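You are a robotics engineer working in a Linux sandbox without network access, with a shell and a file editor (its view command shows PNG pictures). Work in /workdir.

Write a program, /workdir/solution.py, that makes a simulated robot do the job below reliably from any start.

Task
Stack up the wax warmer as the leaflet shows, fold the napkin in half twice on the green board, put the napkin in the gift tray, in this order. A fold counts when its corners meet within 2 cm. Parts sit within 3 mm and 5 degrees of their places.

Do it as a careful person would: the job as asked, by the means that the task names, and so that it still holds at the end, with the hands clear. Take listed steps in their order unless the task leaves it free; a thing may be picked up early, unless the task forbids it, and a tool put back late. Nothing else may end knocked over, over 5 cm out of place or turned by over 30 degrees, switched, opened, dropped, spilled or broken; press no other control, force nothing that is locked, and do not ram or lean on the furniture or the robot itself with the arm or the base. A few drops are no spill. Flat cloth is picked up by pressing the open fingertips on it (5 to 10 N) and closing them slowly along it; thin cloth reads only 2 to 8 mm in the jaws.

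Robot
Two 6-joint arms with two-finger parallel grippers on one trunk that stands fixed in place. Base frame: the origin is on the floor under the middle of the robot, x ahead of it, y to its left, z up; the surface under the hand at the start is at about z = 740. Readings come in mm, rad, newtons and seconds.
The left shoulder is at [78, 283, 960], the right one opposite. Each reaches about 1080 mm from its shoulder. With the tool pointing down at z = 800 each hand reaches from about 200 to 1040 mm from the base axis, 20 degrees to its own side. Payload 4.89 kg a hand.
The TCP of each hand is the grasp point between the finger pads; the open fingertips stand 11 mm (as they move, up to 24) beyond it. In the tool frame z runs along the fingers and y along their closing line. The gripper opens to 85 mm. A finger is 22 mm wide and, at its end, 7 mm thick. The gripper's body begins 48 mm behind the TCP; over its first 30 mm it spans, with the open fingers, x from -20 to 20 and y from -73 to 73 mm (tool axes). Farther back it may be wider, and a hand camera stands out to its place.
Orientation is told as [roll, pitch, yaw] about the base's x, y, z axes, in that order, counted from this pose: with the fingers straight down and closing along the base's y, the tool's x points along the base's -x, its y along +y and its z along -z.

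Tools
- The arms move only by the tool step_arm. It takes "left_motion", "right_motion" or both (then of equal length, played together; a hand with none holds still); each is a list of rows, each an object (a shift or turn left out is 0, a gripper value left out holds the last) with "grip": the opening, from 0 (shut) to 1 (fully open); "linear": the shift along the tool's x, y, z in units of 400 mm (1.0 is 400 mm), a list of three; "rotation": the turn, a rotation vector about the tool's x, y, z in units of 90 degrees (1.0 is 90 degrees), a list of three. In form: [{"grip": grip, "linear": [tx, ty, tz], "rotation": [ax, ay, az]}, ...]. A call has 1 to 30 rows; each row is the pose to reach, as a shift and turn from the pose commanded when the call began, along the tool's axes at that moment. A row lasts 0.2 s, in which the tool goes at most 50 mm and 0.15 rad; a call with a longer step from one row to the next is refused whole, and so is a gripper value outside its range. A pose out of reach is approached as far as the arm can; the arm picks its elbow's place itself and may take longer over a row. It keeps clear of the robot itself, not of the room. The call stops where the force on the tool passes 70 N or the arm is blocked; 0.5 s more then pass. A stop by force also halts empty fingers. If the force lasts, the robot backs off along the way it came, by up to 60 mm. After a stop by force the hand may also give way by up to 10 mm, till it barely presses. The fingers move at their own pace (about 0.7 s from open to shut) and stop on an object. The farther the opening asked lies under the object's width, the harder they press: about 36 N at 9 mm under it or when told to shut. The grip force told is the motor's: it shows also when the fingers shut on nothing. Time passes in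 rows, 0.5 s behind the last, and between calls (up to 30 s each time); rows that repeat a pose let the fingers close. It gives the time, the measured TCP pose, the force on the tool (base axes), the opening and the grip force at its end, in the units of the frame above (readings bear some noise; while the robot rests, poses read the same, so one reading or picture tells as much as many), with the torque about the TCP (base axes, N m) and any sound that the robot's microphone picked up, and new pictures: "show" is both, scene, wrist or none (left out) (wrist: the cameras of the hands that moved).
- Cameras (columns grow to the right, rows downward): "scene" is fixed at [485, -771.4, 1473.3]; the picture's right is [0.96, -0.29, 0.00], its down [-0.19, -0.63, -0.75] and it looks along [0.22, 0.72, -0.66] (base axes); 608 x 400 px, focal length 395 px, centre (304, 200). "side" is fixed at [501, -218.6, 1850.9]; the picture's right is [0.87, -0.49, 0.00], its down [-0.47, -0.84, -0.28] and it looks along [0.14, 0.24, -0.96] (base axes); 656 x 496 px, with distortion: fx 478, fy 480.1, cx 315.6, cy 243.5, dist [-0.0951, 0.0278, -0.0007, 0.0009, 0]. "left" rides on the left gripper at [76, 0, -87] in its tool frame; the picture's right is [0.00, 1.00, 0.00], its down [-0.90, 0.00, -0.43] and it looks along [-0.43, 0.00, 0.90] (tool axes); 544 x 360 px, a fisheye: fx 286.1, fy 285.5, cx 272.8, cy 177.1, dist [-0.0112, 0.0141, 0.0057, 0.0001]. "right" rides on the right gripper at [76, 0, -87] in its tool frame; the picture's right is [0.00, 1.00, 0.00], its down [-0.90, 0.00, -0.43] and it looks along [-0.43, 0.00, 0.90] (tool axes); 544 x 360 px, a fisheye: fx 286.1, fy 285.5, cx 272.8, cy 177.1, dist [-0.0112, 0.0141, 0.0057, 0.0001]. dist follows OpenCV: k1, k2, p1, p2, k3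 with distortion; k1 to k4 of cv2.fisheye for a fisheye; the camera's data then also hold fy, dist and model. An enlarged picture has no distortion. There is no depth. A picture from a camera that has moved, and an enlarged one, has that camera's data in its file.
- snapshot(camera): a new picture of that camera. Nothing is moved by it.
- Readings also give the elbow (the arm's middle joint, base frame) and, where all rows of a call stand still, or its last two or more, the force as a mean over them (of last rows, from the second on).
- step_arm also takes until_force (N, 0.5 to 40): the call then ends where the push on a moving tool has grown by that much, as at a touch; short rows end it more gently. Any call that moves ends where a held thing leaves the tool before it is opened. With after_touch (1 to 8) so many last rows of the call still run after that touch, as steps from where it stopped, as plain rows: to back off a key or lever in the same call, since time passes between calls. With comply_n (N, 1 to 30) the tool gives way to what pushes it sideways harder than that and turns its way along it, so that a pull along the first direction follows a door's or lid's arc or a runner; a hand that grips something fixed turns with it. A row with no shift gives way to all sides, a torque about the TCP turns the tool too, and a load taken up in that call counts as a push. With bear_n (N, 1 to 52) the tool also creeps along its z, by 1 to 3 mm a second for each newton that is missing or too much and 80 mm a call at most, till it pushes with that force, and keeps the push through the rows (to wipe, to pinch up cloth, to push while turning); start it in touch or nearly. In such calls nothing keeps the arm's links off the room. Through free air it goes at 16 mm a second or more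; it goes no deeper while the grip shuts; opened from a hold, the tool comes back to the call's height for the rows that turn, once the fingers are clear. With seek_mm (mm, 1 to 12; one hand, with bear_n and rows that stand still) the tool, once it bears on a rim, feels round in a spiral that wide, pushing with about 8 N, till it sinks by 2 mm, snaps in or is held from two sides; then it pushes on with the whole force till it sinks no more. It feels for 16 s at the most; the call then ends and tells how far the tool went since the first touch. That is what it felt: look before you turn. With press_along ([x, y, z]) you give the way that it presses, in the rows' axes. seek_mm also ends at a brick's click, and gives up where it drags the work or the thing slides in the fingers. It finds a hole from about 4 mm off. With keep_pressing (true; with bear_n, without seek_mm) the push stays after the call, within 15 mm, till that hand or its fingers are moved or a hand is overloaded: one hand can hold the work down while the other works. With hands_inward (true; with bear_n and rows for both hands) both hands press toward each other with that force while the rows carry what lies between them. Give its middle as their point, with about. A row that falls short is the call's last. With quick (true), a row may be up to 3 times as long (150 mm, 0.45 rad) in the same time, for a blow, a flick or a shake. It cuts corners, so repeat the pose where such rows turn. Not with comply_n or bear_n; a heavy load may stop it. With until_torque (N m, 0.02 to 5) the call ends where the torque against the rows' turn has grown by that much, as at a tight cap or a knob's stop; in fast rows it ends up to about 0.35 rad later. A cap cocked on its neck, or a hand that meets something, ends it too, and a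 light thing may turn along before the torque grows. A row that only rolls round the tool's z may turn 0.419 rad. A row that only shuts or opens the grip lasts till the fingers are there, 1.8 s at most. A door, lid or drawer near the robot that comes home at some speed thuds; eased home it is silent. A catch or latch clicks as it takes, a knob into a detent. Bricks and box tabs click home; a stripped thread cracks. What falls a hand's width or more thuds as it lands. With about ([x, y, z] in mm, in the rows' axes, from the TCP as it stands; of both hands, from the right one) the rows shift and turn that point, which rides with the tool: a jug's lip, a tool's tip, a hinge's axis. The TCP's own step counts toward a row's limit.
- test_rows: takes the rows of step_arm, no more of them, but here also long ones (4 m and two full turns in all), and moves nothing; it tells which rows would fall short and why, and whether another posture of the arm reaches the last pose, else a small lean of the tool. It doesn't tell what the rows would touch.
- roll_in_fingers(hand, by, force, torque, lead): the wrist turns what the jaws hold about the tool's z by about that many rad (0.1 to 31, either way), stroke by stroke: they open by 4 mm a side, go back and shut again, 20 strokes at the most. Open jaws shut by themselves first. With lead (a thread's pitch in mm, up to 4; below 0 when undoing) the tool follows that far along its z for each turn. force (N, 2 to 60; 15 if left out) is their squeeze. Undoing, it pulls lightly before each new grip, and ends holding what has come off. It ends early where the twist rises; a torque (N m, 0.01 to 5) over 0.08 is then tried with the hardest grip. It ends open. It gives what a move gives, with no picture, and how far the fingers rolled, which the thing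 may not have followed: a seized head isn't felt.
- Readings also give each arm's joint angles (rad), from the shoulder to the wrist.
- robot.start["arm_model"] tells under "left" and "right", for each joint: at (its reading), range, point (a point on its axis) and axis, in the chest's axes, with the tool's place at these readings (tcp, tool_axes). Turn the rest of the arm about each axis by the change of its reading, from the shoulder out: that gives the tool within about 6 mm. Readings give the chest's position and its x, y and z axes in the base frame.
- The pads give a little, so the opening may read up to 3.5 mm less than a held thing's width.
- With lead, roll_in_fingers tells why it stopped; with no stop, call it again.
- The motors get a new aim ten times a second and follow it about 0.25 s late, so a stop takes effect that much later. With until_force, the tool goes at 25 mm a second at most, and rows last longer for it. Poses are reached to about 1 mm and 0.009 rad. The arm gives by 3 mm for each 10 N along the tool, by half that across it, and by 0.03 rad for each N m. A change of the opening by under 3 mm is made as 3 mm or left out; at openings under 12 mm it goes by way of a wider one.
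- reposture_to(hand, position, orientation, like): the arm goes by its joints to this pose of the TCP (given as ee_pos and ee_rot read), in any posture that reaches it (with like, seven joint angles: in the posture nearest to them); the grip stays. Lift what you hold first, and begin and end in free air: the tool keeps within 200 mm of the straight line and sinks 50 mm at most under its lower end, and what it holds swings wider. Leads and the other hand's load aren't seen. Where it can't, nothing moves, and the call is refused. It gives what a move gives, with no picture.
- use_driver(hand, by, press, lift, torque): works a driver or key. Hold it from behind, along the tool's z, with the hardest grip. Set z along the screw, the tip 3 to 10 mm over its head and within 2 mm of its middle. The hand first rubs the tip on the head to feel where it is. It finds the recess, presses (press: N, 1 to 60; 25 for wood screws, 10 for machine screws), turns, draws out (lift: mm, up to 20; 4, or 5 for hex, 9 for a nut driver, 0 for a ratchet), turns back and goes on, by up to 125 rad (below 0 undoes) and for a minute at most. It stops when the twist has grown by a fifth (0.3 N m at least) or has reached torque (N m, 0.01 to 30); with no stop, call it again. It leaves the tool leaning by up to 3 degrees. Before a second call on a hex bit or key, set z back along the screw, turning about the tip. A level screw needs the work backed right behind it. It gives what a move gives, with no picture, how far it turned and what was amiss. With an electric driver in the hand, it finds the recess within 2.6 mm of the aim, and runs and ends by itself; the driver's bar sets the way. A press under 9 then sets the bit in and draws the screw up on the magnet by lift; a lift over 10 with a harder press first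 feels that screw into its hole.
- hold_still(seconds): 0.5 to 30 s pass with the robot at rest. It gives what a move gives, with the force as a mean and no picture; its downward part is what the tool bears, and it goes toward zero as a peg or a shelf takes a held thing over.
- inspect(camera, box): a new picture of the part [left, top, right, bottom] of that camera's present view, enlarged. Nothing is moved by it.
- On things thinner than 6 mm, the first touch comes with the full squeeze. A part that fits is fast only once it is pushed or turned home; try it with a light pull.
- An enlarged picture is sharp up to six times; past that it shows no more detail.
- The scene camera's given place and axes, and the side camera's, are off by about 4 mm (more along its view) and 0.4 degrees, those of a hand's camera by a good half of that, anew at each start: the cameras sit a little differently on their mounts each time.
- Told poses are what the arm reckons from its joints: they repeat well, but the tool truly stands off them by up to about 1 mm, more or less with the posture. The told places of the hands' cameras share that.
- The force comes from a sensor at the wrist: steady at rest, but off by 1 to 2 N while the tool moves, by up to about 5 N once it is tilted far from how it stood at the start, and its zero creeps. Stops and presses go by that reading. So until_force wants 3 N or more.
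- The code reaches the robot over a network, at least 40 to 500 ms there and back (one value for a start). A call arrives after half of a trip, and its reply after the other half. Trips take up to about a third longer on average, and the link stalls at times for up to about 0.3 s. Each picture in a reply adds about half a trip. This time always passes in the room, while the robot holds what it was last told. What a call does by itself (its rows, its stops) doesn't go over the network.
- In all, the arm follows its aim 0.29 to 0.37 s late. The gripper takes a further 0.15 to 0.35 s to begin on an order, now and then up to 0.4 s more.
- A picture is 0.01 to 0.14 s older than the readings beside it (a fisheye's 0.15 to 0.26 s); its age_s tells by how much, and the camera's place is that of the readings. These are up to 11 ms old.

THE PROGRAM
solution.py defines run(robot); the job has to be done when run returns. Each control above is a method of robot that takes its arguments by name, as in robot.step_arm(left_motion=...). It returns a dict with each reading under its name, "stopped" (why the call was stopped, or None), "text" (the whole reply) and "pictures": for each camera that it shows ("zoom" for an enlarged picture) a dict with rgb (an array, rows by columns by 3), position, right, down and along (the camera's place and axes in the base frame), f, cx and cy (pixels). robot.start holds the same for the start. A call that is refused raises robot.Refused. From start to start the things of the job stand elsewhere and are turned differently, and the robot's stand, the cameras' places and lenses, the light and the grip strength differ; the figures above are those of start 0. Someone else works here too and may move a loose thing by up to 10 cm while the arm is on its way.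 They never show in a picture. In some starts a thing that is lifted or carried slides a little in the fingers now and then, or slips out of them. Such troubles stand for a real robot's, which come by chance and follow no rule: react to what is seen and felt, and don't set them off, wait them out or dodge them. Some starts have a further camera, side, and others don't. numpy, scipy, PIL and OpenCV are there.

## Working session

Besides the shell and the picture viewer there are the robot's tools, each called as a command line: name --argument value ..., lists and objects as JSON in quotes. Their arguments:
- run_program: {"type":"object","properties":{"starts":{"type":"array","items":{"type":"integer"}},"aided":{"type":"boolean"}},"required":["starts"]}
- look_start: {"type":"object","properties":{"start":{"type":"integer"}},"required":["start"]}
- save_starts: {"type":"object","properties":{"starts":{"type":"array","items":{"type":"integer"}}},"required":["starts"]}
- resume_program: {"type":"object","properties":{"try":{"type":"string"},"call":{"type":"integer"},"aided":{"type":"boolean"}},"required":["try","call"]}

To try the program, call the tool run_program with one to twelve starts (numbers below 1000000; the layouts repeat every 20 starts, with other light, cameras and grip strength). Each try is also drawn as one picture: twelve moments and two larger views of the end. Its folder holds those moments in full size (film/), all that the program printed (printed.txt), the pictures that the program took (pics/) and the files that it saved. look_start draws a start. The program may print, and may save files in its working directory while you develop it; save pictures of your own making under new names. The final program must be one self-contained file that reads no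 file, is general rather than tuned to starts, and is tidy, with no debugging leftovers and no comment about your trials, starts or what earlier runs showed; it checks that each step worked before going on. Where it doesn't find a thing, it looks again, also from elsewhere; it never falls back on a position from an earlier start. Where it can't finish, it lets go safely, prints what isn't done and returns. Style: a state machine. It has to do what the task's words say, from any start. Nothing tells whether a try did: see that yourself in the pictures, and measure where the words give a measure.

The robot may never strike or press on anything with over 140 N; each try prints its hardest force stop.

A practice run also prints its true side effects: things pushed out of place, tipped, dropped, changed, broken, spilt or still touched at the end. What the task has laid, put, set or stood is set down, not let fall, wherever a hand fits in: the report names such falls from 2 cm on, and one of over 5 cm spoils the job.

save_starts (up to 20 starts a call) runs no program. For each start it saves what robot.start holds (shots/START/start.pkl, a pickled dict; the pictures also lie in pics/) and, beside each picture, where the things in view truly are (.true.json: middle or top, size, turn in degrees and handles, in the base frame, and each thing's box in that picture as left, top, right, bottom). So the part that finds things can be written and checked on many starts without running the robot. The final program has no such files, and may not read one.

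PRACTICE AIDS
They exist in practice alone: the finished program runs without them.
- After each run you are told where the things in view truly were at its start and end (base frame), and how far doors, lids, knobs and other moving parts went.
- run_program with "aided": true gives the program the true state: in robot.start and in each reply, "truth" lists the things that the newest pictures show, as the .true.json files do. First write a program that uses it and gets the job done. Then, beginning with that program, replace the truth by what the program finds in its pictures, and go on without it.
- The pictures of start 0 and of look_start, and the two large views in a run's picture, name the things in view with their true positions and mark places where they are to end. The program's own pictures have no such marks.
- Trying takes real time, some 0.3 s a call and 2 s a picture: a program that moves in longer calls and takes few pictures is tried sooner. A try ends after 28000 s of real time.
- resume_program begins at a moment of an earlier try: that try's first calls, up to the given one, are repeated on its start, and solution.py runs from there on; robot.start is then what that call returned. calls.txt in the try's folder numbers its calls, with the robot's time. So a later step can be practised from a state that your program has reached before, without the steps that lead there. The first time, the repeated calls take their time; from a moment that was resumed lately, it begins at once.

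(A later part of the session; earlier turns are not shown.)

View /workdir/runs/113_start2011/film.png

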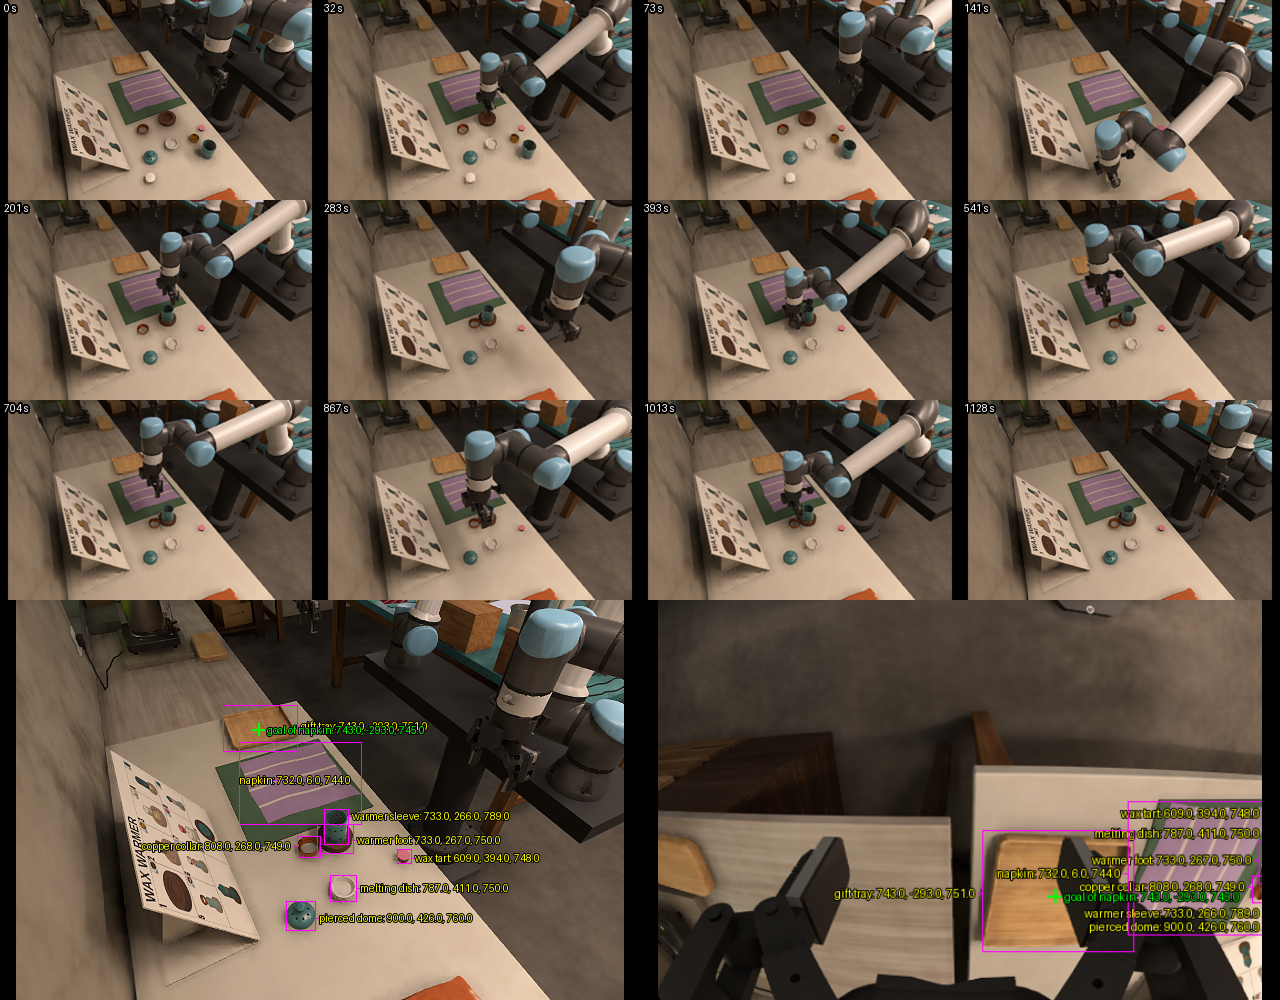

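```bash
cd /workdir && wc -l src/*.py && ls runs | tail -15 && ls runs/113_start2011 && ls runs/113_start2011/pics | tail -60
```

```text
  158 src/a_base.py
   99 src/b_view.py
   91 src/c_parts.py
   71 src/d_flat.py
  110 src/e_rig.py
  347 src/f_job.py
  301 src/g_cloth.py
 1177 total
112_start1179
112_start1180
112_start1181
113_start2002
113_start2003
113_start2004
113_start2005
113_start2006
113_start2007
113_start2008
113_start2009
113_start2010
113_start2011
113_start2012
113_start2013
calls.txt
film
film.png
pics
printed.txt
solution.py
711_left.json
711_left.png
714_left.json
714_left.png
717_left.json
717_left.png
720_left.json
720_left.png
723_left.json
723_left.png
726_left.json
726_left.png
731_zoom.json
731_zoom.png
735_left.json
735_left.png
739_left.json
739_left.png
742_left.json
742_left.png
745_left.json
745_left.png
748_left.json
748_left.png
751_left.json
751_left.png
754_left.json
754_left.png
757_left.json
757_left.png
760_left.json
760_left.png
763_left.json
763_left.png
766_left.json
766_left.png
771_zoom.json
771_zoom.png
775_left.json
775_left.png
779_left.json
779_left.png
782_left.json
782_left.png
785_left.json
785_left.png
788_left.json
788_left.png
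791_left.json
791_left.png
794_left.json
794_left.png
797_left.json
797_left.png
800_left.json
800_left.png
803_left.json
803_left.png
806_left.json
806_left.png
```

```bash
cd /workdir && cat src/f_job.py
```

```text
# ---------------------------------------------------------------- the job

class Job:
    """The state machine: each state does one step, checks it and gives the next state.

    The left hand stacks and does the exact looking; both fold; the right one takes the napkin to the tray.
    """
    MOST_VISITS = 16
    DETOURS = ((0, 0), (45, 60), (-45, -60), (45, -60), (-45, 60))          # of a repeated look
    NUDGES = ((0, 0), (0, 0), (0, 0), (1.5, 0), (-1.5, 0))                  # after landing on a rim
    FIRST_DESCENT = ((0, 143), (60, 103), (150, 7))                         # of a hanging fold: (run, height)
    SECOND_DESCENT = ((0, 140), (15, 127), (82, 108), (120, 86), (215, 10))
    SCOOPS = ((0, 26), (-10, 30), (0, 34), (-20, 30))                       # along the fold, and how far under it
    STROKES = (((-38, 130), (-8, 130)), ((-11, 22), (-11, 0)), ((-11, 50), (-11, 10)))   # from where the folds meet

    def __init__(self, robot):
        self.rig = Rig(robot)
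        self.visits = Counter()
        self.attempt = 0
        self.done = []                # steps of the task that are finished
        self.table = TABLE
        self.foot = None
        self.stack = {FOOT: np.zeros(3)}   # stacked parts, each with its place from the foot's
        self.loose = {}               # places of the others
        self.hover_axes = None
        self.held = None              # place of the held part in the tool's axes
        self.off_centre = []          # how far to one side of the jaws' middle the held parts seemed to be
        self.landings = 0
        self.seated = self.has_slid = False
        self.home = None              # where the held part was taken from
        self.slipped_at = None
        self.board = self.napkin = self.shape = self.flat = self.tray = self.spread = None
        self.smoothed = set()         # where the folded napkin has been stroked flat

    def run(self):
        state = self.find_foot
        while state:
            key = (state.__name__, len(self.stack), len(self.done))
            self.attempt = self.visits[key]
            if self.attempt == self.MOST_VISITS:
                raise GiveUp('no success in the step "%s"' % state.__name__.replace('_', ' '))
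            self.visits[key] += 1
            state = state()

    @property
    def part(self):
        """The part whose turn it is."""
        return STACK[len(self.stack)]

    @property
    def perched(self):
        """Whether that part stands on something other than the table."""
        return self.loose[self.part][2] > self.table + 7

    @property
    def safe_level(self):
        """A height of the TCP at which an empty hand passes over the whole warmer."""
        return self.table + 195

    @property
    def detour(self):
        return at(self.DETOURS[self.attempt % len(self.DETOURS)], 0)

    def parked(self, hand):
        return {hand: (np.array([480, 440 * SIDE[hand], self.table + 270]), down(), WIDE)}

    def look_from(self, hand, point, lean=0.):
        """A picture from high over the table; it does no harm if the hand stops a little short."""
        if self.rig.tcp(hand)[2] < self.safe_level - 5:
            self.rig.shift([hand], UP * (self.safe_level - self.rig.tcp(hand)[2]), step=30)
        self.rig.move({hand: (point, leaned_to_reach(hand, point, down(0, lean)), None)})
        return self.rig.look(hand)

    # ------------------------------------------------------------ finding the parts

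    def views_of_parts(self):
        spots = ((600, 520, -10), (600, 360, -10), (600, 200, -10), (810, 200, 0), (810, 360, 0), (810, 520, 0))
        return [self.look_from('left', at((x, y), self.table + 250) + self.detour, lean) for x, y, lean in spots]

    def find_foot(self):
        self.rig.travel({**self.parked('left'), **self.parked('right')}, self.safe_level)
        views, middle = self.views_of_parts(), at((730, 370), self.table)
        self.rig.cameras['left'].learn_table(views, plane(middle, 180, 180, 6))
        self.foot = find_parts(views, [FOOT], {}, middle, 340).get(FOOT)
        return self.find_foot if self.foot is None else self.calibrate

    def over_foot(self, height, yaw=0., gap=WIDE):
        tcp = self.foot + UP * height
        return {'left': (tcp, leaned_to_reach('left', tcp, down(yaw)), gap)}

    def calibrate(self):
        """Feel the table's height in the foot's recess, and learn how the camera sits on the hand."""
        rig = self.rig
        rig.travel(self.over_foot(125), self.safe_level)
        self.foot, quality = fit_part(rig.look('left'), FOOT, self.foot, 12)
        if quality < .5:
            return self.find_foot
        rig.go(self.over_foot(75, gap=0), step=15, dwell=3)
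        floor = rig.feel('left', 65)
        views = []
        rig.go(self.over_foot(120, gap=None))
        rig.grip(['left'], WIDE)
        for height, yaw in ((120, 0), (120, -80), (120, 80), (200, 0)):
            rig.go(self.over_foot(height, yaw))
            views.append(rig.zoom('left', self.foot + UP * 10, 66))
        if floor is None or fit_part(views[0], FOOT, self.foot, 9, 9)[1] < .5:
            return self.find_foot
        self.table = floor - CUP.seat
        mount, self.foot, misfit = solve_mount(views, at(self.foot, self.table))
        if misfit > 10:
            return self.calibrate
        rig.cameras['left'].mount = mount
        return self.survey

    def find_stack(self, views):
        top = list(self.stack)[-1]
        place = find_parts(views, [top], {}, self.foot + UP * top.seat, 140).get(top)
        if place is not None:
            self.foot = at(place, self.table)

    def survey(self):
        views, wanted = self.views_of_parts(), STACK[len(self.stack):]
        self.find_stack(views)
        self.loose = find_parts(views, wanted, {FOOT: self.foot}, at((730, 340), self.table), 370)
        if self.slipped_at is not None:
            return self.find_fallen
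        enough = len(self.loose) == len(wanted) or (self.attempt and self.part in self.loose)
        return self.aim if enough else self.survey

    def find_fallen(self):
        """A part that slipped out may have come to rest on something else."""
        part, spot = self.part, at(self.slipped_at, self.table)
        views = [self.look_from('left', spot + offset + self.detour / 2 + UP * 215)
                 for offset in ((-30, 0, 0), (60, 0, 0), (20, 70, 0), (20, -70, 0))]
        lifts = np.arange(0, self.slipped_at[2] - self.table + 1, 5)
        beside = {other: place for other, place in self.loose.items() if other is not part}
        place = find_parts(views, [part], {FOOT: self.foot, **beside}, spot, 130, lifts, .1).get(part)
        if place is None and part not in self.loose:
            return self.find_fallen
        self.loose[part] = self.loose[part] if place is None else place
        return self.aim

    # ------------------------------------------------------------ stacking

    def obstacles(self, with_stack=True):
        """All that stands around the part whose turn it is."""
        places = {part: place for part, place in self.loose.items() if part is not self.part}
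        if with_stack:
            places.update({part: self.foot + offset for part, offset in self.stack.items()})
        return [(place, part.radius, place[2] + part.height) for part, place in places.items()]

    def grasp_pose(self):
        """The grasp with the most room round the hand, as upright and as straight as will do."""
        part, place = self.part, self.loose[self.part]
        opening, obstacles = part.width + 22, self.obstacles(apart(place, self.foot) > 10)
        choices = []
        for yaw, lean in itertools.product(range(-90, 91, 10), range(0, 36, 5)):
            axes = down(yaw, lean)
            tcp = tips_at(place + UP * part.hold, axes, part.width)
            ends = ((tcp, axes), (at(tcp, self.safe_level), axes), (at(self.foot, self.safe_level), down(0, lean)))
            if all(in_reach('left', *end) for end in ends):
                room = min(clearance(tcp + hand_points(opening) @ axes.T, obstacles), 12)
                choices.append((room - .04 * abs(yaw) - .3 * lean, tcp, axes, opening, lean))
        if not choices:
            raise GiveUp('the %s is out of reach' % part.name)
        _, tcp, axes, opening, lean = max(choices, key=lambda choice: choice[0])
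        self.hover_axes = down(0, lean)
        return tcp, axes, opening

    def aim(self):
        """Look at the part from close above."""
        rig, part, place = self.rig, self.part, self.loose[self.part]
        tcp, axes, _ = self.grasp_pose()
        rig.travel({'left': (at(tcp, place[2] + part.rims[0][1] + 85), axes, WIDE)}, self.safe_level)
        view = rig.zoom('left', place + UP * part.height / 2, part.radius + 30)
        seen, quality = fit_part(view, part, place, 12, 0 if place[2] == self.table else 4.5)
        if quality < (.3 if self.perched else .45):
            return self.survey
        self.loose[part] = seen
        return self.aim if apart(seen, place) > 9 else self.grasp

    def grasp(self):
        """Come down gently, see that the part is still between the fingers, and take it."""
        rig, part, place, perched = self.rig, self.part, self.loose[self.part], self.perched
        tcp, axes, opening = self.grasp_pose()
        above = {'left': (at(tcp, rig.tcp('left')[2]), axes, opening)}
        if np.trace(axes.T @ rig.axes('left')) < 2.9:
            rig.travel(above, self.safe_level)
        rig.go(above, dwell=2)
        if rig.move({'left': (tcp, axes, None)}, step=10, until_force=5):
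            if not perched or rig.tcp('left')[2] > tcp[2] + part.rims[0][1] - part.hold:
                return self.survey
            rig.shift(['left'], UP * 3)
        seen, quality = fit_part(rig.look('left'), part, place, 5)
        if not perched and (quality < .4 or apart(seen, place) > 4):
            return self.survey
        rig.grip(['left'], part.width - 12)
        if not self.holding():
            rig.grip(['left'], opening)
            return self.survey
        self.held = rig.axes('left').T @ (place - rig.tcp('left')) * (1, 0, 1)
        self.landings, self.slipped_at = 0, None
        if perched:
            return self.set_aside
        self.home = place
        return self.carry

    def holding(self):
        return abs(self.rig.gap('left') - self.part.width) < 4

    def lost_part(self):
        self.slipped_at, self.held = self.held_place(), None
        self.rig.grip(['left'], self.part.width + 12)
        return self.survey

    def hold_at(self, underside, axes):
        return {'left': (underside - axes @ self.held, axes, None)}

    def held_place(self):
        return self.rig.tcp('left') + self.rig.axes('left') @ self.held

    def over_stack(self):
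        """Where the held part's underside is when it hovers over the part that is to bear it."""
        bearer = [part for part in self.stack if part.radius > self.part.radius - 4][-1]
        top = max(part.seat + part.height for part in self.stack)
        return at(self.foot + self.stack[bearer] / 2, self.table + top + 8 + self.part.sag)

    def carrying_way(self, end, end_axes):
        """Poses that bring the held part to a place: low, and round other things rather than over them."""
        start, axes, obstacles = self.held_place(), self.rig.axes('left'), self.obstacles()
        twist = Rotation.from_matrix(end_axes @ axes.T).as_rotvec()
        shares = np.linspace(0, 1, 61)

        def turned(share):
            return Rotation.from_rotvec(share * twist).as_matrix() @ axes

        hand, rim = hand_points(self.part.width) - self.held, SPOKES[::8] * self.part.radius - UP * self.part.sag
        low = self.table + 15 + self.part.sag
        load = np.array([np.vstack([hand @ turned(share).T, rim]) for share in shares])

        def way_by(corner):
            legs = np.cumsum([0, apart(start, corner) + 1e-6, apart(corner, end) + 1e-6])
            way = resample([at(point, low) for point in (start, corner, end)], legs, len(shares))
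            lift = lift_needed(way[:, None] + load, obstacles)
            return legs[2] * (1 + 4 * np.mean(lift > 0)), way + UP * maximum_filter1d(lift, 3)[:, None]

        known = np.array([start, end, *(place for place, _, _ in obstacles)])
        corners = [(start + end) / 2, *itertools.product(*np.linspace(known.min(0), known.max(0), 9).T[:2])]
        way = min(map(way_by, corners), key=lambda choice: choice[0])[1]
        way[:, 2] = np.maximum(way[:, 2], (start[2] + 15) * (np.linalg.norm((way - start)[:, :2], axis=1) < 40))
        way = np.c_[np.vstack([start, way, end]), np.r_[0, shares, 1]]
        steps = np.diff(way, axis=0)
        rows = np.cumsum([0, *np.maximum(np.linalg.norm(steps[:, :3], axis=1) / 16, steps[:, 3] * length(twist) / .1)])
        return [(point[:3] - turned(point[3]) @ self.held, turned(point[3]), None)
                for point in resample(way, rows, math.ceil(rows[-1]) + 1)[1:]]

    def carry(self):
        trouble = self.rig.follow({'left': self.carrying_way(self.over_stack(), self.hover_axes)})
        if not self.holding():
            return self.lost_part()
        return self.carry if trouble else self.align

    def put_back(self):
        """Stand the held part where it was taken from. Tells whether it stayed in the fingers till then."""
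        rig = self.rig
        rig.follow({'left': self.carrying_way(self.home + UP * 25, rig.axes('left'))})
        if not self.holding():
            return False
        rig.shift(['left'], UP * (self.table - 12 - self.held_place()[2]), step=5, until_force=4)
        self.loose[self.part], self.held = at(self.held_place(), self.table), None
        rig.grip(['left'], self.part.width + 16)
        return True

    def set_aside(self):
        """A part that may sit askew in the fingers is stood on the table and taken anew."""
        return self.aim if self.put_back() else self.lost_part()

    def align(self):
        """See the held part and the foot in one picture, and bring the one over the other."""
        rig, part = self.rig, self.part
        view = rig.zoom('left', self.held_place() + UP * (part.rims[0][1] / 2 - 20), 72)
        if not self.holding():
            return self.lost_part()
        foot, quality = fit_part(view, FOOT, self.foot, 9, near_half=True)
        if quality < .55:
            self.find_stack([self.look_from('left', self.foot + offset + UP * 260)
                             for offset in (AHEAD * -60, LEFT * 70, LEFT * -70, AHEAD * 70)])
            return self.carry
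        self.foot = foot
        free, free_quality = max((fit_part(view, part, self.held_place() - UP * slide, 4.5, 1.5)
                                  for slide in np.arange(0, part.sag + 9, 4)), key=lambda fit: fit[1])
        kept = self.held_place() + view.tool[:, 1] * ((free - self.held_place()) @ view.tool[:, 1])
        self.has_slid = free_quality > fit_part(view, part, kept, 0)[1] + .1
        self.held = view.tool.T @ ((free if self.has_slid else kept) - view.tcp)
        self.off_centre.append(self.held[1])
        rig.go(self.hold_at(self.over_stack() + at(self.NUDGES[self.landings], 0), self.hover_axes), dwell=2)
        return self.lower

    def lower(self):
        """Set the part down; the height at which it touches tells whether it is home."""
        rig, part, hover = self.rig, self.part, self.held_place()
        seat = self.table + part.seat
        rig.move(self.hold_at(at(hover, seat - 10), self.hover_axes), step=5, until_force=4)
        rig.settle()
        if not self.holding():
            return self.lost_part()
        high = self.held_place()[2] - seat
        self.seated = abs(high) < 2.8
        self.landings += 1
        wedged = part is DOME and self.landings >= 3 and 0 < high < 9.5 and not self.has_slid
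        if high >= 2.8 and not wedged:                # the dome binds in the fingers and drops home once let go
            rig.move(self.hold_at(hover, self.hover_axes), step=10)
            return self.align if self.landings < len(self.NUDGES) else self.set_aside
        rig.grip(['left'], part.width + 12)
        self.held = None
        rig.shift(['left'], UP * (part.height + 15), step=15)
        return self.check

    def see_on_stack(self, part, rise):
        """A part's place from the foot's, or None if it does not show on the stack."""
        seat = self.foot + UP * part.seat
        self.rig.go(self.over_foot(part.seat + part.rims[0][1] + 85), step=25)
        view = self.rig.zoom('left', seat - UP * part.seat / 4, 72)
        foot, foot_quality = fit_part(view, FOOT, self.foot, 9, near_half=True)
        place, quality = fit_part(view, part, foot + UP * part.seat, 6, rise)
        if min(foot_quality, quality + .1) < .55:
            return None
        self.foot = foot
        return place - foot

    def check(self):
        part = self.part
        offset = self.see_on_stack(part, 0 if self.seated else 7.5)
        if offset is None:
            self.slipped_at = self.foot + UP * (part.seat + 10)
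            return self.survey
        if length(offset[:2]) > 2.2 + .3 * self.attempt or offset[2] > part.seat + 2.8:
            self.loose[part] = self.foot + offset
            return self.grasp
        self.stack[part] = offset
        del self.loose[part]
        if len(self.stack) < len(STACK):
            return self.aim if self.part in self.loose else self.survey
        self.done.append(STEPS[0])
        self.rig.cameras['left'].mount[1] -= np.median(self.off_centre)
        return self.find_board
```

```bash
cd /workdir && cat src/a_base.py src/b_view.py src/c_parts.py src/e_rig.py
```

```text
"""Stack the wax warmer, fold the napkin twice on the board and lay it in the gift tray.

Lengths are in mm, angles in degrees, and places in the robot's base frame.
"""
import itertools
import math
from collections import Counter
from dataclasses import dataclass

import cv2
import numpy as np
from scipy.ndimage import maximum_filter1d
from scipy.optimize import least_squares
from scipy.spatial.transform import Rotation

STEPS = ['stack the wax warmer', 'fold the napkin twice', 'put the napkin in the gift tray']

AHEAD, LEFT, UP = np.eye(3)
HANDS = ('left', 'right')
SIDE = {'left': 1, 'right': -1}
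SHOULDER = {hand: np.array([60., 420. * SIDE[hand], 960.]) for hand in HANDS}   # where the upper arm swings
TABLE = 740.0                     # nominal height; the true one is felt
WIDE = 85.0                       # full opening of a gripper


@dataclass(frozen=True)
class Part:
    """A round part of the warmer. Heights count from its underside."""
    name: str
    radius: float
    height: float
    seat: float                   # its underside over the table, once it is stacked
    width: float                  # where the jaws take it
    hold: float                   # height of the fingertips in that grasp
    rims: tuple                   # edges that show from above as (radius, height), plainest first
    skirts: tuple                 # edges that show only on the camera's side
    face: tuple                   # band that shows its colour: inner radius, outer radius
    colour: tuple                 # against the table, see View.colours

    @property
    def sag(self):
        """Extra room to leave under it when it is carried, in case it slides down in the fingers."""
        return (self.height - self.hold) / 2


FOOT = Part('foot', 46, 20, 0, 92, 0, ((46, 19), (29.5, 19)), (), (0, 42), (.31, -.23, -.95))
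CUP = Part('tealight cup', 21.5, 18, 9, 43, 12, ((21.5, 18),), ((21.25, 0),), (0, 19), (.32, -1.08, -1.0))
TEALIGHT = Part('tealight', 19, 32, 13, 38, 16, ((19, 24),), ((19, 1),), (4, 16), (-.02, .02, .27))
SLEEVE = Part('sleeve', 29, 70, 14, 58, 42, ((29, 69), (25, 69)), ((29, 1),), (24, 28), (-.31, .06, -.5))
COLLAR = Part('collar', 29, 19, 77, 58, 9, ((29, 18), (25, 18)), ((29, 6.5),), (22, 28), (.35, -.30, -.7))
DISH = Part('dish', 29, 20, 89, 58, 10, ((29, 19), (26, 20)), ((29, 6),), (0, 27), (0, .03, .14))
TART = Part('wax tart', 17, 16, 101, 34, 9, ((16.6, 15),), ((14, 0),), (0, 14), (.45, .21, -.05))
DOME = Part('dome', 32, 41, 102, 17.5, 26, ((31.75, 8.5), (9, 38)), ((31.75, 0),), (0, 27), (-.44, .08, -.47))
STACK = (FOOT, CUP, TEALIGHT, SLEEVE, COLLAR, DISH, TART, DOME)
PLAINEST_FIRST = (FOOT, DOME, SLEEVE, TART, CUP, COLLAR, TEALIGHT, DISH)

NAPKIN_COLOUR = (.13, .29, -.15)
BOARD_COLOUR = (-.27, -.15, -.58)
TRAY_COLOUR = (.17, -.29, -.07)


class GiveUp(Exception):
    """The job cannot be carried on."""


# ---------------------------------------------------------------- geometry

def length(v):
    return float(np.linalg.norm(v))


def unit(v):
    return np.asarray(v, float) / length(v)


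def at(xy, z):
    return np.array([xy[0], xy[1], z], float)


def apart(a, b):
    """Distance as seen from above."""
    return math.hypot(a[0] - b[0], a[1] - b[1])


def resample(points, marks, count):
    """So many points on a line through others, evenly spaced by the marks of these."""
    return np.array([np.interp(np.linspace(0, marks[-1], count), marks, column) for column in np.transpose(points)]).T


def turn(axis, degrees):
    return Rotation.from_rotvec(unit(axis) * math.radians(degrees)).as_matrix()


def tool_axes(roll_pitch_yaw):
    return Rotation.from_euler('xyz', roll_pitch_yaw).as_matrix() @ np.diag([-1., 1., -1.])


def down(yaw=0., lean=0.):
    """Tool axes with the fingers down; with lean they point that much forward."""
    return tool_axes(np.radians([0, -lean, yaw]))


def heading(direction):
    return math.degrees(math.atan2(direction[1], direction[0]))


def tip_length(gap):
    """How far the fingertips stand beyond the TCP."""
    return float(np.interp(gap, [0, 17, 33, 42, 58, 70, 85], [24, 24, 23, 22, 19.5, 16.5, 11]))


def closing(opening):
    """Openings, row by row, with which the jaws shut slowly on cloth."""
    return [*np.arange(opening - 4, 11, -4), 6, 0, 0, 0]


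def tips_at(point, axes, gap=0.):
    """The TCP that has the fingertips over a point, their lowest edge at its height."""
    edge = 11 * abs(axes[2, 0]) + (7 + gap / 2) * abs(axes[2, 1])
    return point - axes[:, 2] * tip_length(gap) + UP * edge


def in_reach(hand, point, axes):
    """Whether upper arm and forearm span the way to the wrist, with some to spare."""
    wrist = point - axes[:, 2] * 242 - SHOULDER[hand]
    bearing = math.atan2(wrist[1], wrist[0]) + math.asin(SIDE[hand] * 134 / max(134, length(wrist[:2])))
    across = np.array([-math.sin(bearing), math.cos(bearing), 0])
    return length(wrist - across * (wrist @ across) - 100 * unit(np.cross(axes[:, 2], across))) < 803


def leaned_to_reach(hand, point, axes):
    """The axes, with the fingers leaning away from the shoulder as far as it takes to get there."""
    hinge = np.cross(point - SHOULDER[hand], UP)
    choices = [turn(hinge, lean) @ axes for lean in range(0, 45, 5)]
    return next((choice for choice in choices if in_reach(hand, point, choice)), choices[-1])


def hand_points(gap):
    """Outermost points of fingers, links and camera, in the tool's axes."""
    tip, half = tip_length(gap), gap / 2
    outline = [(11, half, tip), (11, half + 7, tip), (0, half + 7, tip), (11, half + 12, tip - 20),
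               (13, half + 20, tip - 36), (15, half + 28, -25), (20, 73, -48), (20, 30, -48)]
    points = [(i * x, j * y, z) for x, y, z in outline for i in (-1, 1) for j in (-1, 1)]
    return np.array(points + list(itertools.product((45, 70, 98), (-24, 0, 24), (-66,))))


def clearance(points, obstacles):
    """Least distance of points from upright cylinders, each given as (place, radius, top)."""
    return min((np.maximum(np.linalg.norm((points - place)[:, :2], axis=1) - radius, points[:, 2] - top).min()
                for place, radius, top in obstacles), default=math.inf)


def lift_needed(points, obstacles):
    """For each set of points, how far it has to rise to pass well clear of such cylinders."""
    return np.max([np.where(np.linalg.norm((points - place)[..., :2], axis=-1) < radius + 12,
                            top + 12 - points[..., 2], 0).max(-1) for place, radius, top in obstacles], axis=0)


# ---------------------------------------------------------------- pictures

class Camera:
    """What is learnt about a hand's camera while the job runs."""

    def __init__(self):
        self.mount = np.zeros(6)
        self.table_colour = np.zeros(3)

    def learn_table(self, views, patch):
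        """Take the colour of the bare table from points that mostly lie on it."""
        self.table_colour = np.zeros(3)
        seen = np.vstack([colours[shows] for colours, shows in (view.colours(patch) for view in views)])
        if not len(seen):
            raise GiveUp('the table does not show in the pictures')
        guess = np.median(seen[seen[:, 2] >= np.percentile(seen[:, 2], 40)], axis=0)
        for _ in range(4):
            guess = np.average(seen, axis=0, weights=likeness(seen, guess, (.06, .06, .3)) + 1e-9)
        self.table_colour = guess


class View:
    """A picture from a hand's camera, with the pose of that hand."""

    def __init__(self, picture, tcp, tool, gap, camera):
        self.picture, self.tcp, self.tool, self.gap, self.camera = picture, tcp, tool, gap, camera
        self.focal = np.array([picture['f'], picture.get('fy', picture['f'])])
        self.middle = np.array([picture['cx'], picture['cy']])
        self.fisheye = picture['dist'] if picture.get('model') == 'fisheye' else None
        self.remount(camera.mount)
        self.free = self._beside_fingers()
        self._slopes = {}

    def remount(self, mount):
        """Correct the camera's told place by a shift and a turn in the tool's axes."""
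        told = np.array([self.picture[key] for key in ('right', 'down', 'along')]).T
        self.eye = np.array(self.picture['position']) + self.tool @ mount[:3]
        self.axes = Rotation.from_rotvec(self.tool @ mount[3:]).as_matrix() @ told

    def project(self, points):
        d = (np.asarray(points) - self.eye) @ self.axes
        if self.fisheye is None:
            return self.middle + self.focal * d[..., :2] / np.maximum(d[..., 2:], 1e-3)
        r = np.hypot(d[..., 0], d[..., 1]) + 1e-9
        angle = np.arctan2(r, d[..., 2])
        bend = np.polyval([*self.fisheye[3::-1], 1], np.minimum(angle, 1.4) ** 2)
        return self.middle + self.focal * d[..., :2] * (angle * bend / r)[..., None]

    def _beside_fingers(self):
        free = np.ones(self.picture['rgb'].shape[:2], np.uint8)
        tip, half = tip_length(self.gap), self.gap / 2
        pad = [(13, half - 2, tip + 2), (13, half + 9, tip + 2), (13, half - 2, tip - 38), (14, half + 18, tip - 36)]
        links = [(16, half, tip - 36), (17, half + 24, tip - 36), (21, 8, -48), (21, 75, -48)]
        for side, piece in itertools.product((-1, 1), (pad, links)):
            corners = np.array([(s * x, side * y, z) for x, y, z in piece for s in (-1, 1)])
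            pixels = np.clip(self.project(self.tcp + corners @ self.tool.T), -9999, 9999)
            cv2.fillConvexPoly(free, cv2.convexHull(pixels.astype(np.int32)), 0)
        free[:2] = free[-2:] = free[:, :2] = free[:, -2:] = 0
        return free

    @staticmethod
    def sample(image, pixels):
        grid = pixels.reshape(-1, pixels.shape[-2], 2).astype(np.float32)
        values = cv2.remap(image, grid, None, cv2.INTER_LINEAR)
        return values.reshape(pixels.shape[:-1] + image.shape[2:])

    def colours(self, points):
        """Colours against the table's (log of red/green, blue/green, brightness), and which points show."""
        pixels = self.project(points)
        red, green, blue = np.moveaxis(np.log(self.sample(self.picture['rgb'], pixels) + np.float32(8)), -1, 0)
        colours = np.stack([red - green, blue - green, (red + green + blue) / 3], -1)
        return colours - np.float32(self.camera.table_colour), self.sample(self.free, pixels) > 0

    def edges(self, points, tangents, blur):
        """How plainly (0 to 1) an edge runs along each tangent, and which points show."""
        if blur not in self._slopes:
            smooth = cv2.GaussianBlur(np.log(self.picture['rgb'].astype(np.float32) + 20), (0, 0), blur)
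            self._slopes[blur] = [cv2.Sobel(smooth, -1, i, 1 - i, scale=blur / 8) for i in (1, 0)]
        pixels = self.project(points)
        t = self.project(points + tangents * .5) - pixels
        t /= np.linalg.norm(t, axis=-1, keepdims=True) + 1e-9
        du, dv = (self.sample(slope, pixels) for slope in self._slopes[blur])
        across = np.linalg.norm(du * t[..., 1:] - dv * t[..., :1], axis=-1)
        along = np.linalg.norm(du * t[..., :1] + dv * t[..., 1:], axis=-1)
        strength = np.maximum(across - along, 0)
        shows = self.sample(self.free, pixels) > 0
        return shows * strength / (strength + .03), shows


def plane(centre, half_x, half_y, step):
    """A level grid of points round a centre."""
    x, y = (np.arange(-half, half + 1e-6, step) for half in (half_x, half_y))
    return centre + x[:, None, None] * AHEAD + y[:, None] * LEFT


def likeness(colours, wanted, spread=(.15, .2, .45)):
    return np.exp(-.5 * (((colours - wanted) / spread) ** 2).sum(-1)).astype(np.float32)


# ---------------------------------------------------------------- finding the warmer's parts

ROUND = np.linspace(0, 2 * np.pi, 120, endpoint=False)
SPOKES = np.c_[np.cos(ROUND), np.sin(ROUND), 0 * ROUND]
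TANGENTS = np.cross(UP, SPOKES)


def part_scores(views, part, grid, step):
    """For each place of a grid, how well the views show the part's rim and colour standing there."""
    radius, height = part.rims[0]
    reach = int(radius / step) + 4
    x, y = np.mgrid[-reach:reach + 1, -reach:reach + 1] * step
    r, angle = np.hypot(x, y), np.arctan2(y, x)
    rim = np.exp(-.5 * ((r - radius) / 1.6) ** 2)
    arcs = [rim * np.maximum(np.cos(angle - middle) - .8, 0) for middle in ROUND[::15]]
    face = (r >= part.face[0]) & (r <= part.face[1])

    def mean(image, weights, factor=1.):
        return cv2.filter2D(image.astype(np.float32), -1, (weights * factor / weights.sum()).astype(np.float32))

    total, count = 0., .4
    for view in views:
        colours, shows = view.colours(grid + UP * height)
        smooth = cv2.GaussianBlur(colours, (0, 0), .8)
        dy, dx = (cv2.Sobel(smooth, -1, i, 1 - i, scale=1 / (8 * step)) for i in (1, 0))
        power = (dx * dx + dy * dy).sum(-1) + .01 ** 2
        straight, oblique = (dx * dx - dy * dy).sum(-1) / power, (2 * dx * dy).sum(-1) / power
        pieces = [mean(straight, arc, np.cos(2 * angle)) + mean(oblique, arc, np.sin(2 * angle)) for arc in arcs]
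        outline = np.sort(pieces, axis=0)[:4].mean(0)
        colour = np.abs(mean(likeness(colours, part.colour), face)) ** .7
        slant = np.linalg.norm((grid - view.eye)[..., :2], axis=-1) / (view.eye[2] - TABLE)
        weight = (mean(shows, rim) > .9) / (1 + slant ** 4)
        total = total + weight * np.maximum(outline, 0) * colour
        count = count + weight
    return total / count


def find_parts(views, wanted, known, centre, half, lifts=(0,), least=.15):
    """Places of the wanted parts in a square or so much above it, none of them inside a known part."""
    step = 2.
    grids = np.array([plane(centre + UP * lift, half, half, step) for lift in lifts])
    found = {}
    for part in (p for p in PLAINEST_FIRST if p in wanted):
        scores = np.array([part_scores(views, part, grid, step) for grid in grids])
        for other, place in {**known, **found}.items():
            beside = np.linalg.norm((grids - place)[..., :2], axis=-1)
            scores[(beside < other.radius + part.radius - 8) & (grids[..., 2] < place[2] + other.height / 3)] = 0
        best = np.unravel_index(scores.argmax(), scores.shape)
        if scores[best] > least:
            found[part] = grids[best]
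    return found


def fit_part(view, part, guess, span=6., rise=0., near_half=False):
    """The place near a guess where a part's edges lie best on the picture's, and how well (0 to 1).

    With rise, the height is free by that much, too. near_half is for a part with others on it.
    """
    facing = SPOKES @ (view.eye - guess)
    edges = [(ring, facing > (-10 if near_half else -np.inf)) for ring in part.rims]
    edges += [(ring, facing > ring[0]) for ring in part.skirts]
    points = np.vstack([SPOKES[seen] * radius + UP * height for (radius, height), seen in edges])
    tangents = np.vstack([TANGENTS[seen] for _, seen in edges])
    scale = view.focal[0] / length(guess + UP * part.height - view.eye)
    fine = np.linspace(-1, 1, 5) if rise else np.zeros(1)
    stages = ((span, .75, np.arange(-rise, rise + 1e-6, 1.5), round(max(1.2, scale * .6), 1)),
              (1., .25, fine * 1.2, 1.2), (.21, .07, fine * .3, 1.2))
    place = guess
    for reach, step, lifts, blur in stages:
        offsets = np.arange(-reach, reach + 1e-6, step)
        places = place + np.array(list(itertools.product(offsets, offsets, lifts)))
        strength, shows = view.edges(places[:, None] + points, tangents, blur)
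        best = strength.sum(1).argmax()
        place = places[best]
    return place, float(strength[best].sum() / max(shows[best].sum(), len(points) / 3))


def solve_mount(views, foot):
    """The camera's true seat on the hand and the foot's place, from views of the foot from all round."""
    seen = [(fit_part(v, FOOT, foot, 9, 9)[0] - v.eye) @ v.axes for v in views]

    def misses(x):
        for view in views:
            view.remount(x[:6])
        off = [(v.eye + v.axes @ d - at(x[6:], foot[2])) / (.1, .1, .4) for v, d in zip(views, seen)]
        return np.r_[np.ravel(off), x[:3] / 2, x[3:6] / .004]

    result = least_squares(misses, np.r_[np.zeros(6), foot[:2]])
    return result.x[:6], at(result.x[6:], foot[2]), float(np.abs(result.fun[:-6]).max())


# ---------------------------------------------------------------- the robot

class Rig:
    """Moves and pictures in the base frame. A pose is (TCP, tool axes, opening or None to keep it)."""

    def __init__(self, robot):
        self.robot = robot
        self.readings = dict(robot.start)
        self.cameras = {hand: Camera() for hand in HANDS}
        self.wide = {}                # the last whole picture of each hand's camera

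    def call(self, tool, **arguments):
        reply = getattr(self.robot, tool)(**arguments)
        self.readings.update(reply)
        return reply

    def tcp(self, hand):
        return np.array(self.readings[hand + '_ee_pos'], float)

    def axes(self, hand):
        return tool_axes(self.readings[hand + '_ee_rot'])

    def gap(self, hand):
        return self.readings[hand + '_finger_gap']

    def push(self, hand):
        return self.readings[hand + '_wrist_force'][2]

    def row(self, hand, tcp, axes, gap):
        now = self.axes(hand)
        row = {'linear': (now.T @ (tcp - self.tcp(hand)) / 400).tolist(),
               'rotation': (Rotation.from_matrix(now.T @ axes).as_rotvec() / (math.pi / 2)).tolist()}
        if gap is not None:
            row['grip'] = float(np.clip(gap / WIDE, 0, 1))
        return row

    def follow(self, ways, **options):
        """Run each hand through its poses. Tells why they did not get to the end, or None."""
        for first in range(0, len(next(iter(ways.values()))), 30):
            pieces = {hand: way[first:first + 30] for hand, way in ways.items()}
            rows = {hand + '_motion': [self.row(hand, *pose) for pose in piece] for hand, piece in pieces.items()}
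            stopped = self.call('step_arm', **rows, **options)['stopped']
            if stopped:
                return stopped
            if any(length(self.tcp(hand) - piece[-1][0]) > 8 for hand, piece in pieces.items()):
                return 'a hand fell short of its goal'
        return None

    def move(self, goals, step=40., dwell=0, **options):
        """Take each hand straight to its pose. Tells why they did not get there, or None."""
        turns = {hand: Rotation.from_matrix(axes @ self.axes(hand).T).as_rotvec()
                 for hand, (_, axes, _) in goals.items()}
        count = max(1, *(math.ceil(max(length(goals[hand][0] - self.tcp(hand)) / step, length(turns[hand]) / .12))
                         for hand in goals))
        shares = [min(1, i / count) for i in range(1, count + dwell + 1)]
        return self.follow({hand: [(self.tcp(hand) + (tcp - self.tcp(hand)) * share,
                                    Rotation.from_rotvec(turns[hand] * share).as_matrix() @ self.axes(hand), gap)
                                   for share in shares] for hand, (tcp, _, gap) in goals.items()}, **options)

    def go(self, goals, **options):
        """A move through free air, which has to get there."""
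        if self.move(goals, **options):
            trouble = self.move(goals, **options)
            if trouble:
                raise GiveUp(trouble)

    def shift(self, hands, offset, **options):
        return self.move({hand: (self.tcp(hand) + offset, self.axes(hand), None) for hand in hands}, **options)

    def travel(self, goals, level):
        """Rise to a level, cross over and come down to the poses."""
        low = [hand for hand in goals if self.tcp(hand)[2] < level - 5]
        if low:
            self.move({hand: (at(self.tcp(hand), level), self.axes(hand), None) for hand in low}, step=30)
        self.go({hand: (at(tcp, max(tcp[2], level)), axes, gap) for hand, (tcp, axes, gap) in goals.items()})
        if any(tcp[2] < level - 1 for tcp, _, _ in goals.values()):
            self.go(goals, step=25)

    def grip(self, hands, gap, rows=5):
        self.call('step_arm', **{hand + '_motion': [{'grip': float(np.clip(gap / WIDE, 0, 1))}] * rows
                                 for hand in hands})

    def settle(self):
        self.call('hold_still', seconds=.5)

    def view(self, hand, picture):
        return View(picture, self.tcp(hand), self.axes(hand), self.gap(hand), self.cameras[hand])

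    def look(self, hand):
        self.settle()
        self.wide[hand] = self.view(hand, self.call('snapshot', camera=hand)['pictures'][hand])
        return self.wide[hand]

    def zoom(self, hand, point, radius):
        """An enlarged picture of the surroundings of a point."""
        self.settle()
        wide, lens = self.wide[hand], self.wide[hand].picture
        point = wide.tcp + wide.tool @ self.axes(hand).T @ (point - self.tcp(hand))
        middle, half = wide.project(point), lens['f'] * radius / length(point - wide.eye)
        size = lens['rgb'].shape[1::-1]
        box = np.r_[np.clip(middle - half, 0, np.subtract(size, 40)), np.clip(middle + half, 40, size)]
        return self.view(hand, self.call('inspect', camera=hand, box=[int(x) for x in box])['pictures']['zoom'])

    def feel(self, hand, depth):
        """Sink until something is touched. Gives the height of the shut fingertips there, or None."""
        touched = self.shift([hand], -UP * depth, step=5, until_force=4)
        self.settle()
        return self.tcp(hand)[2] - tip_length(0) if touched else None
```

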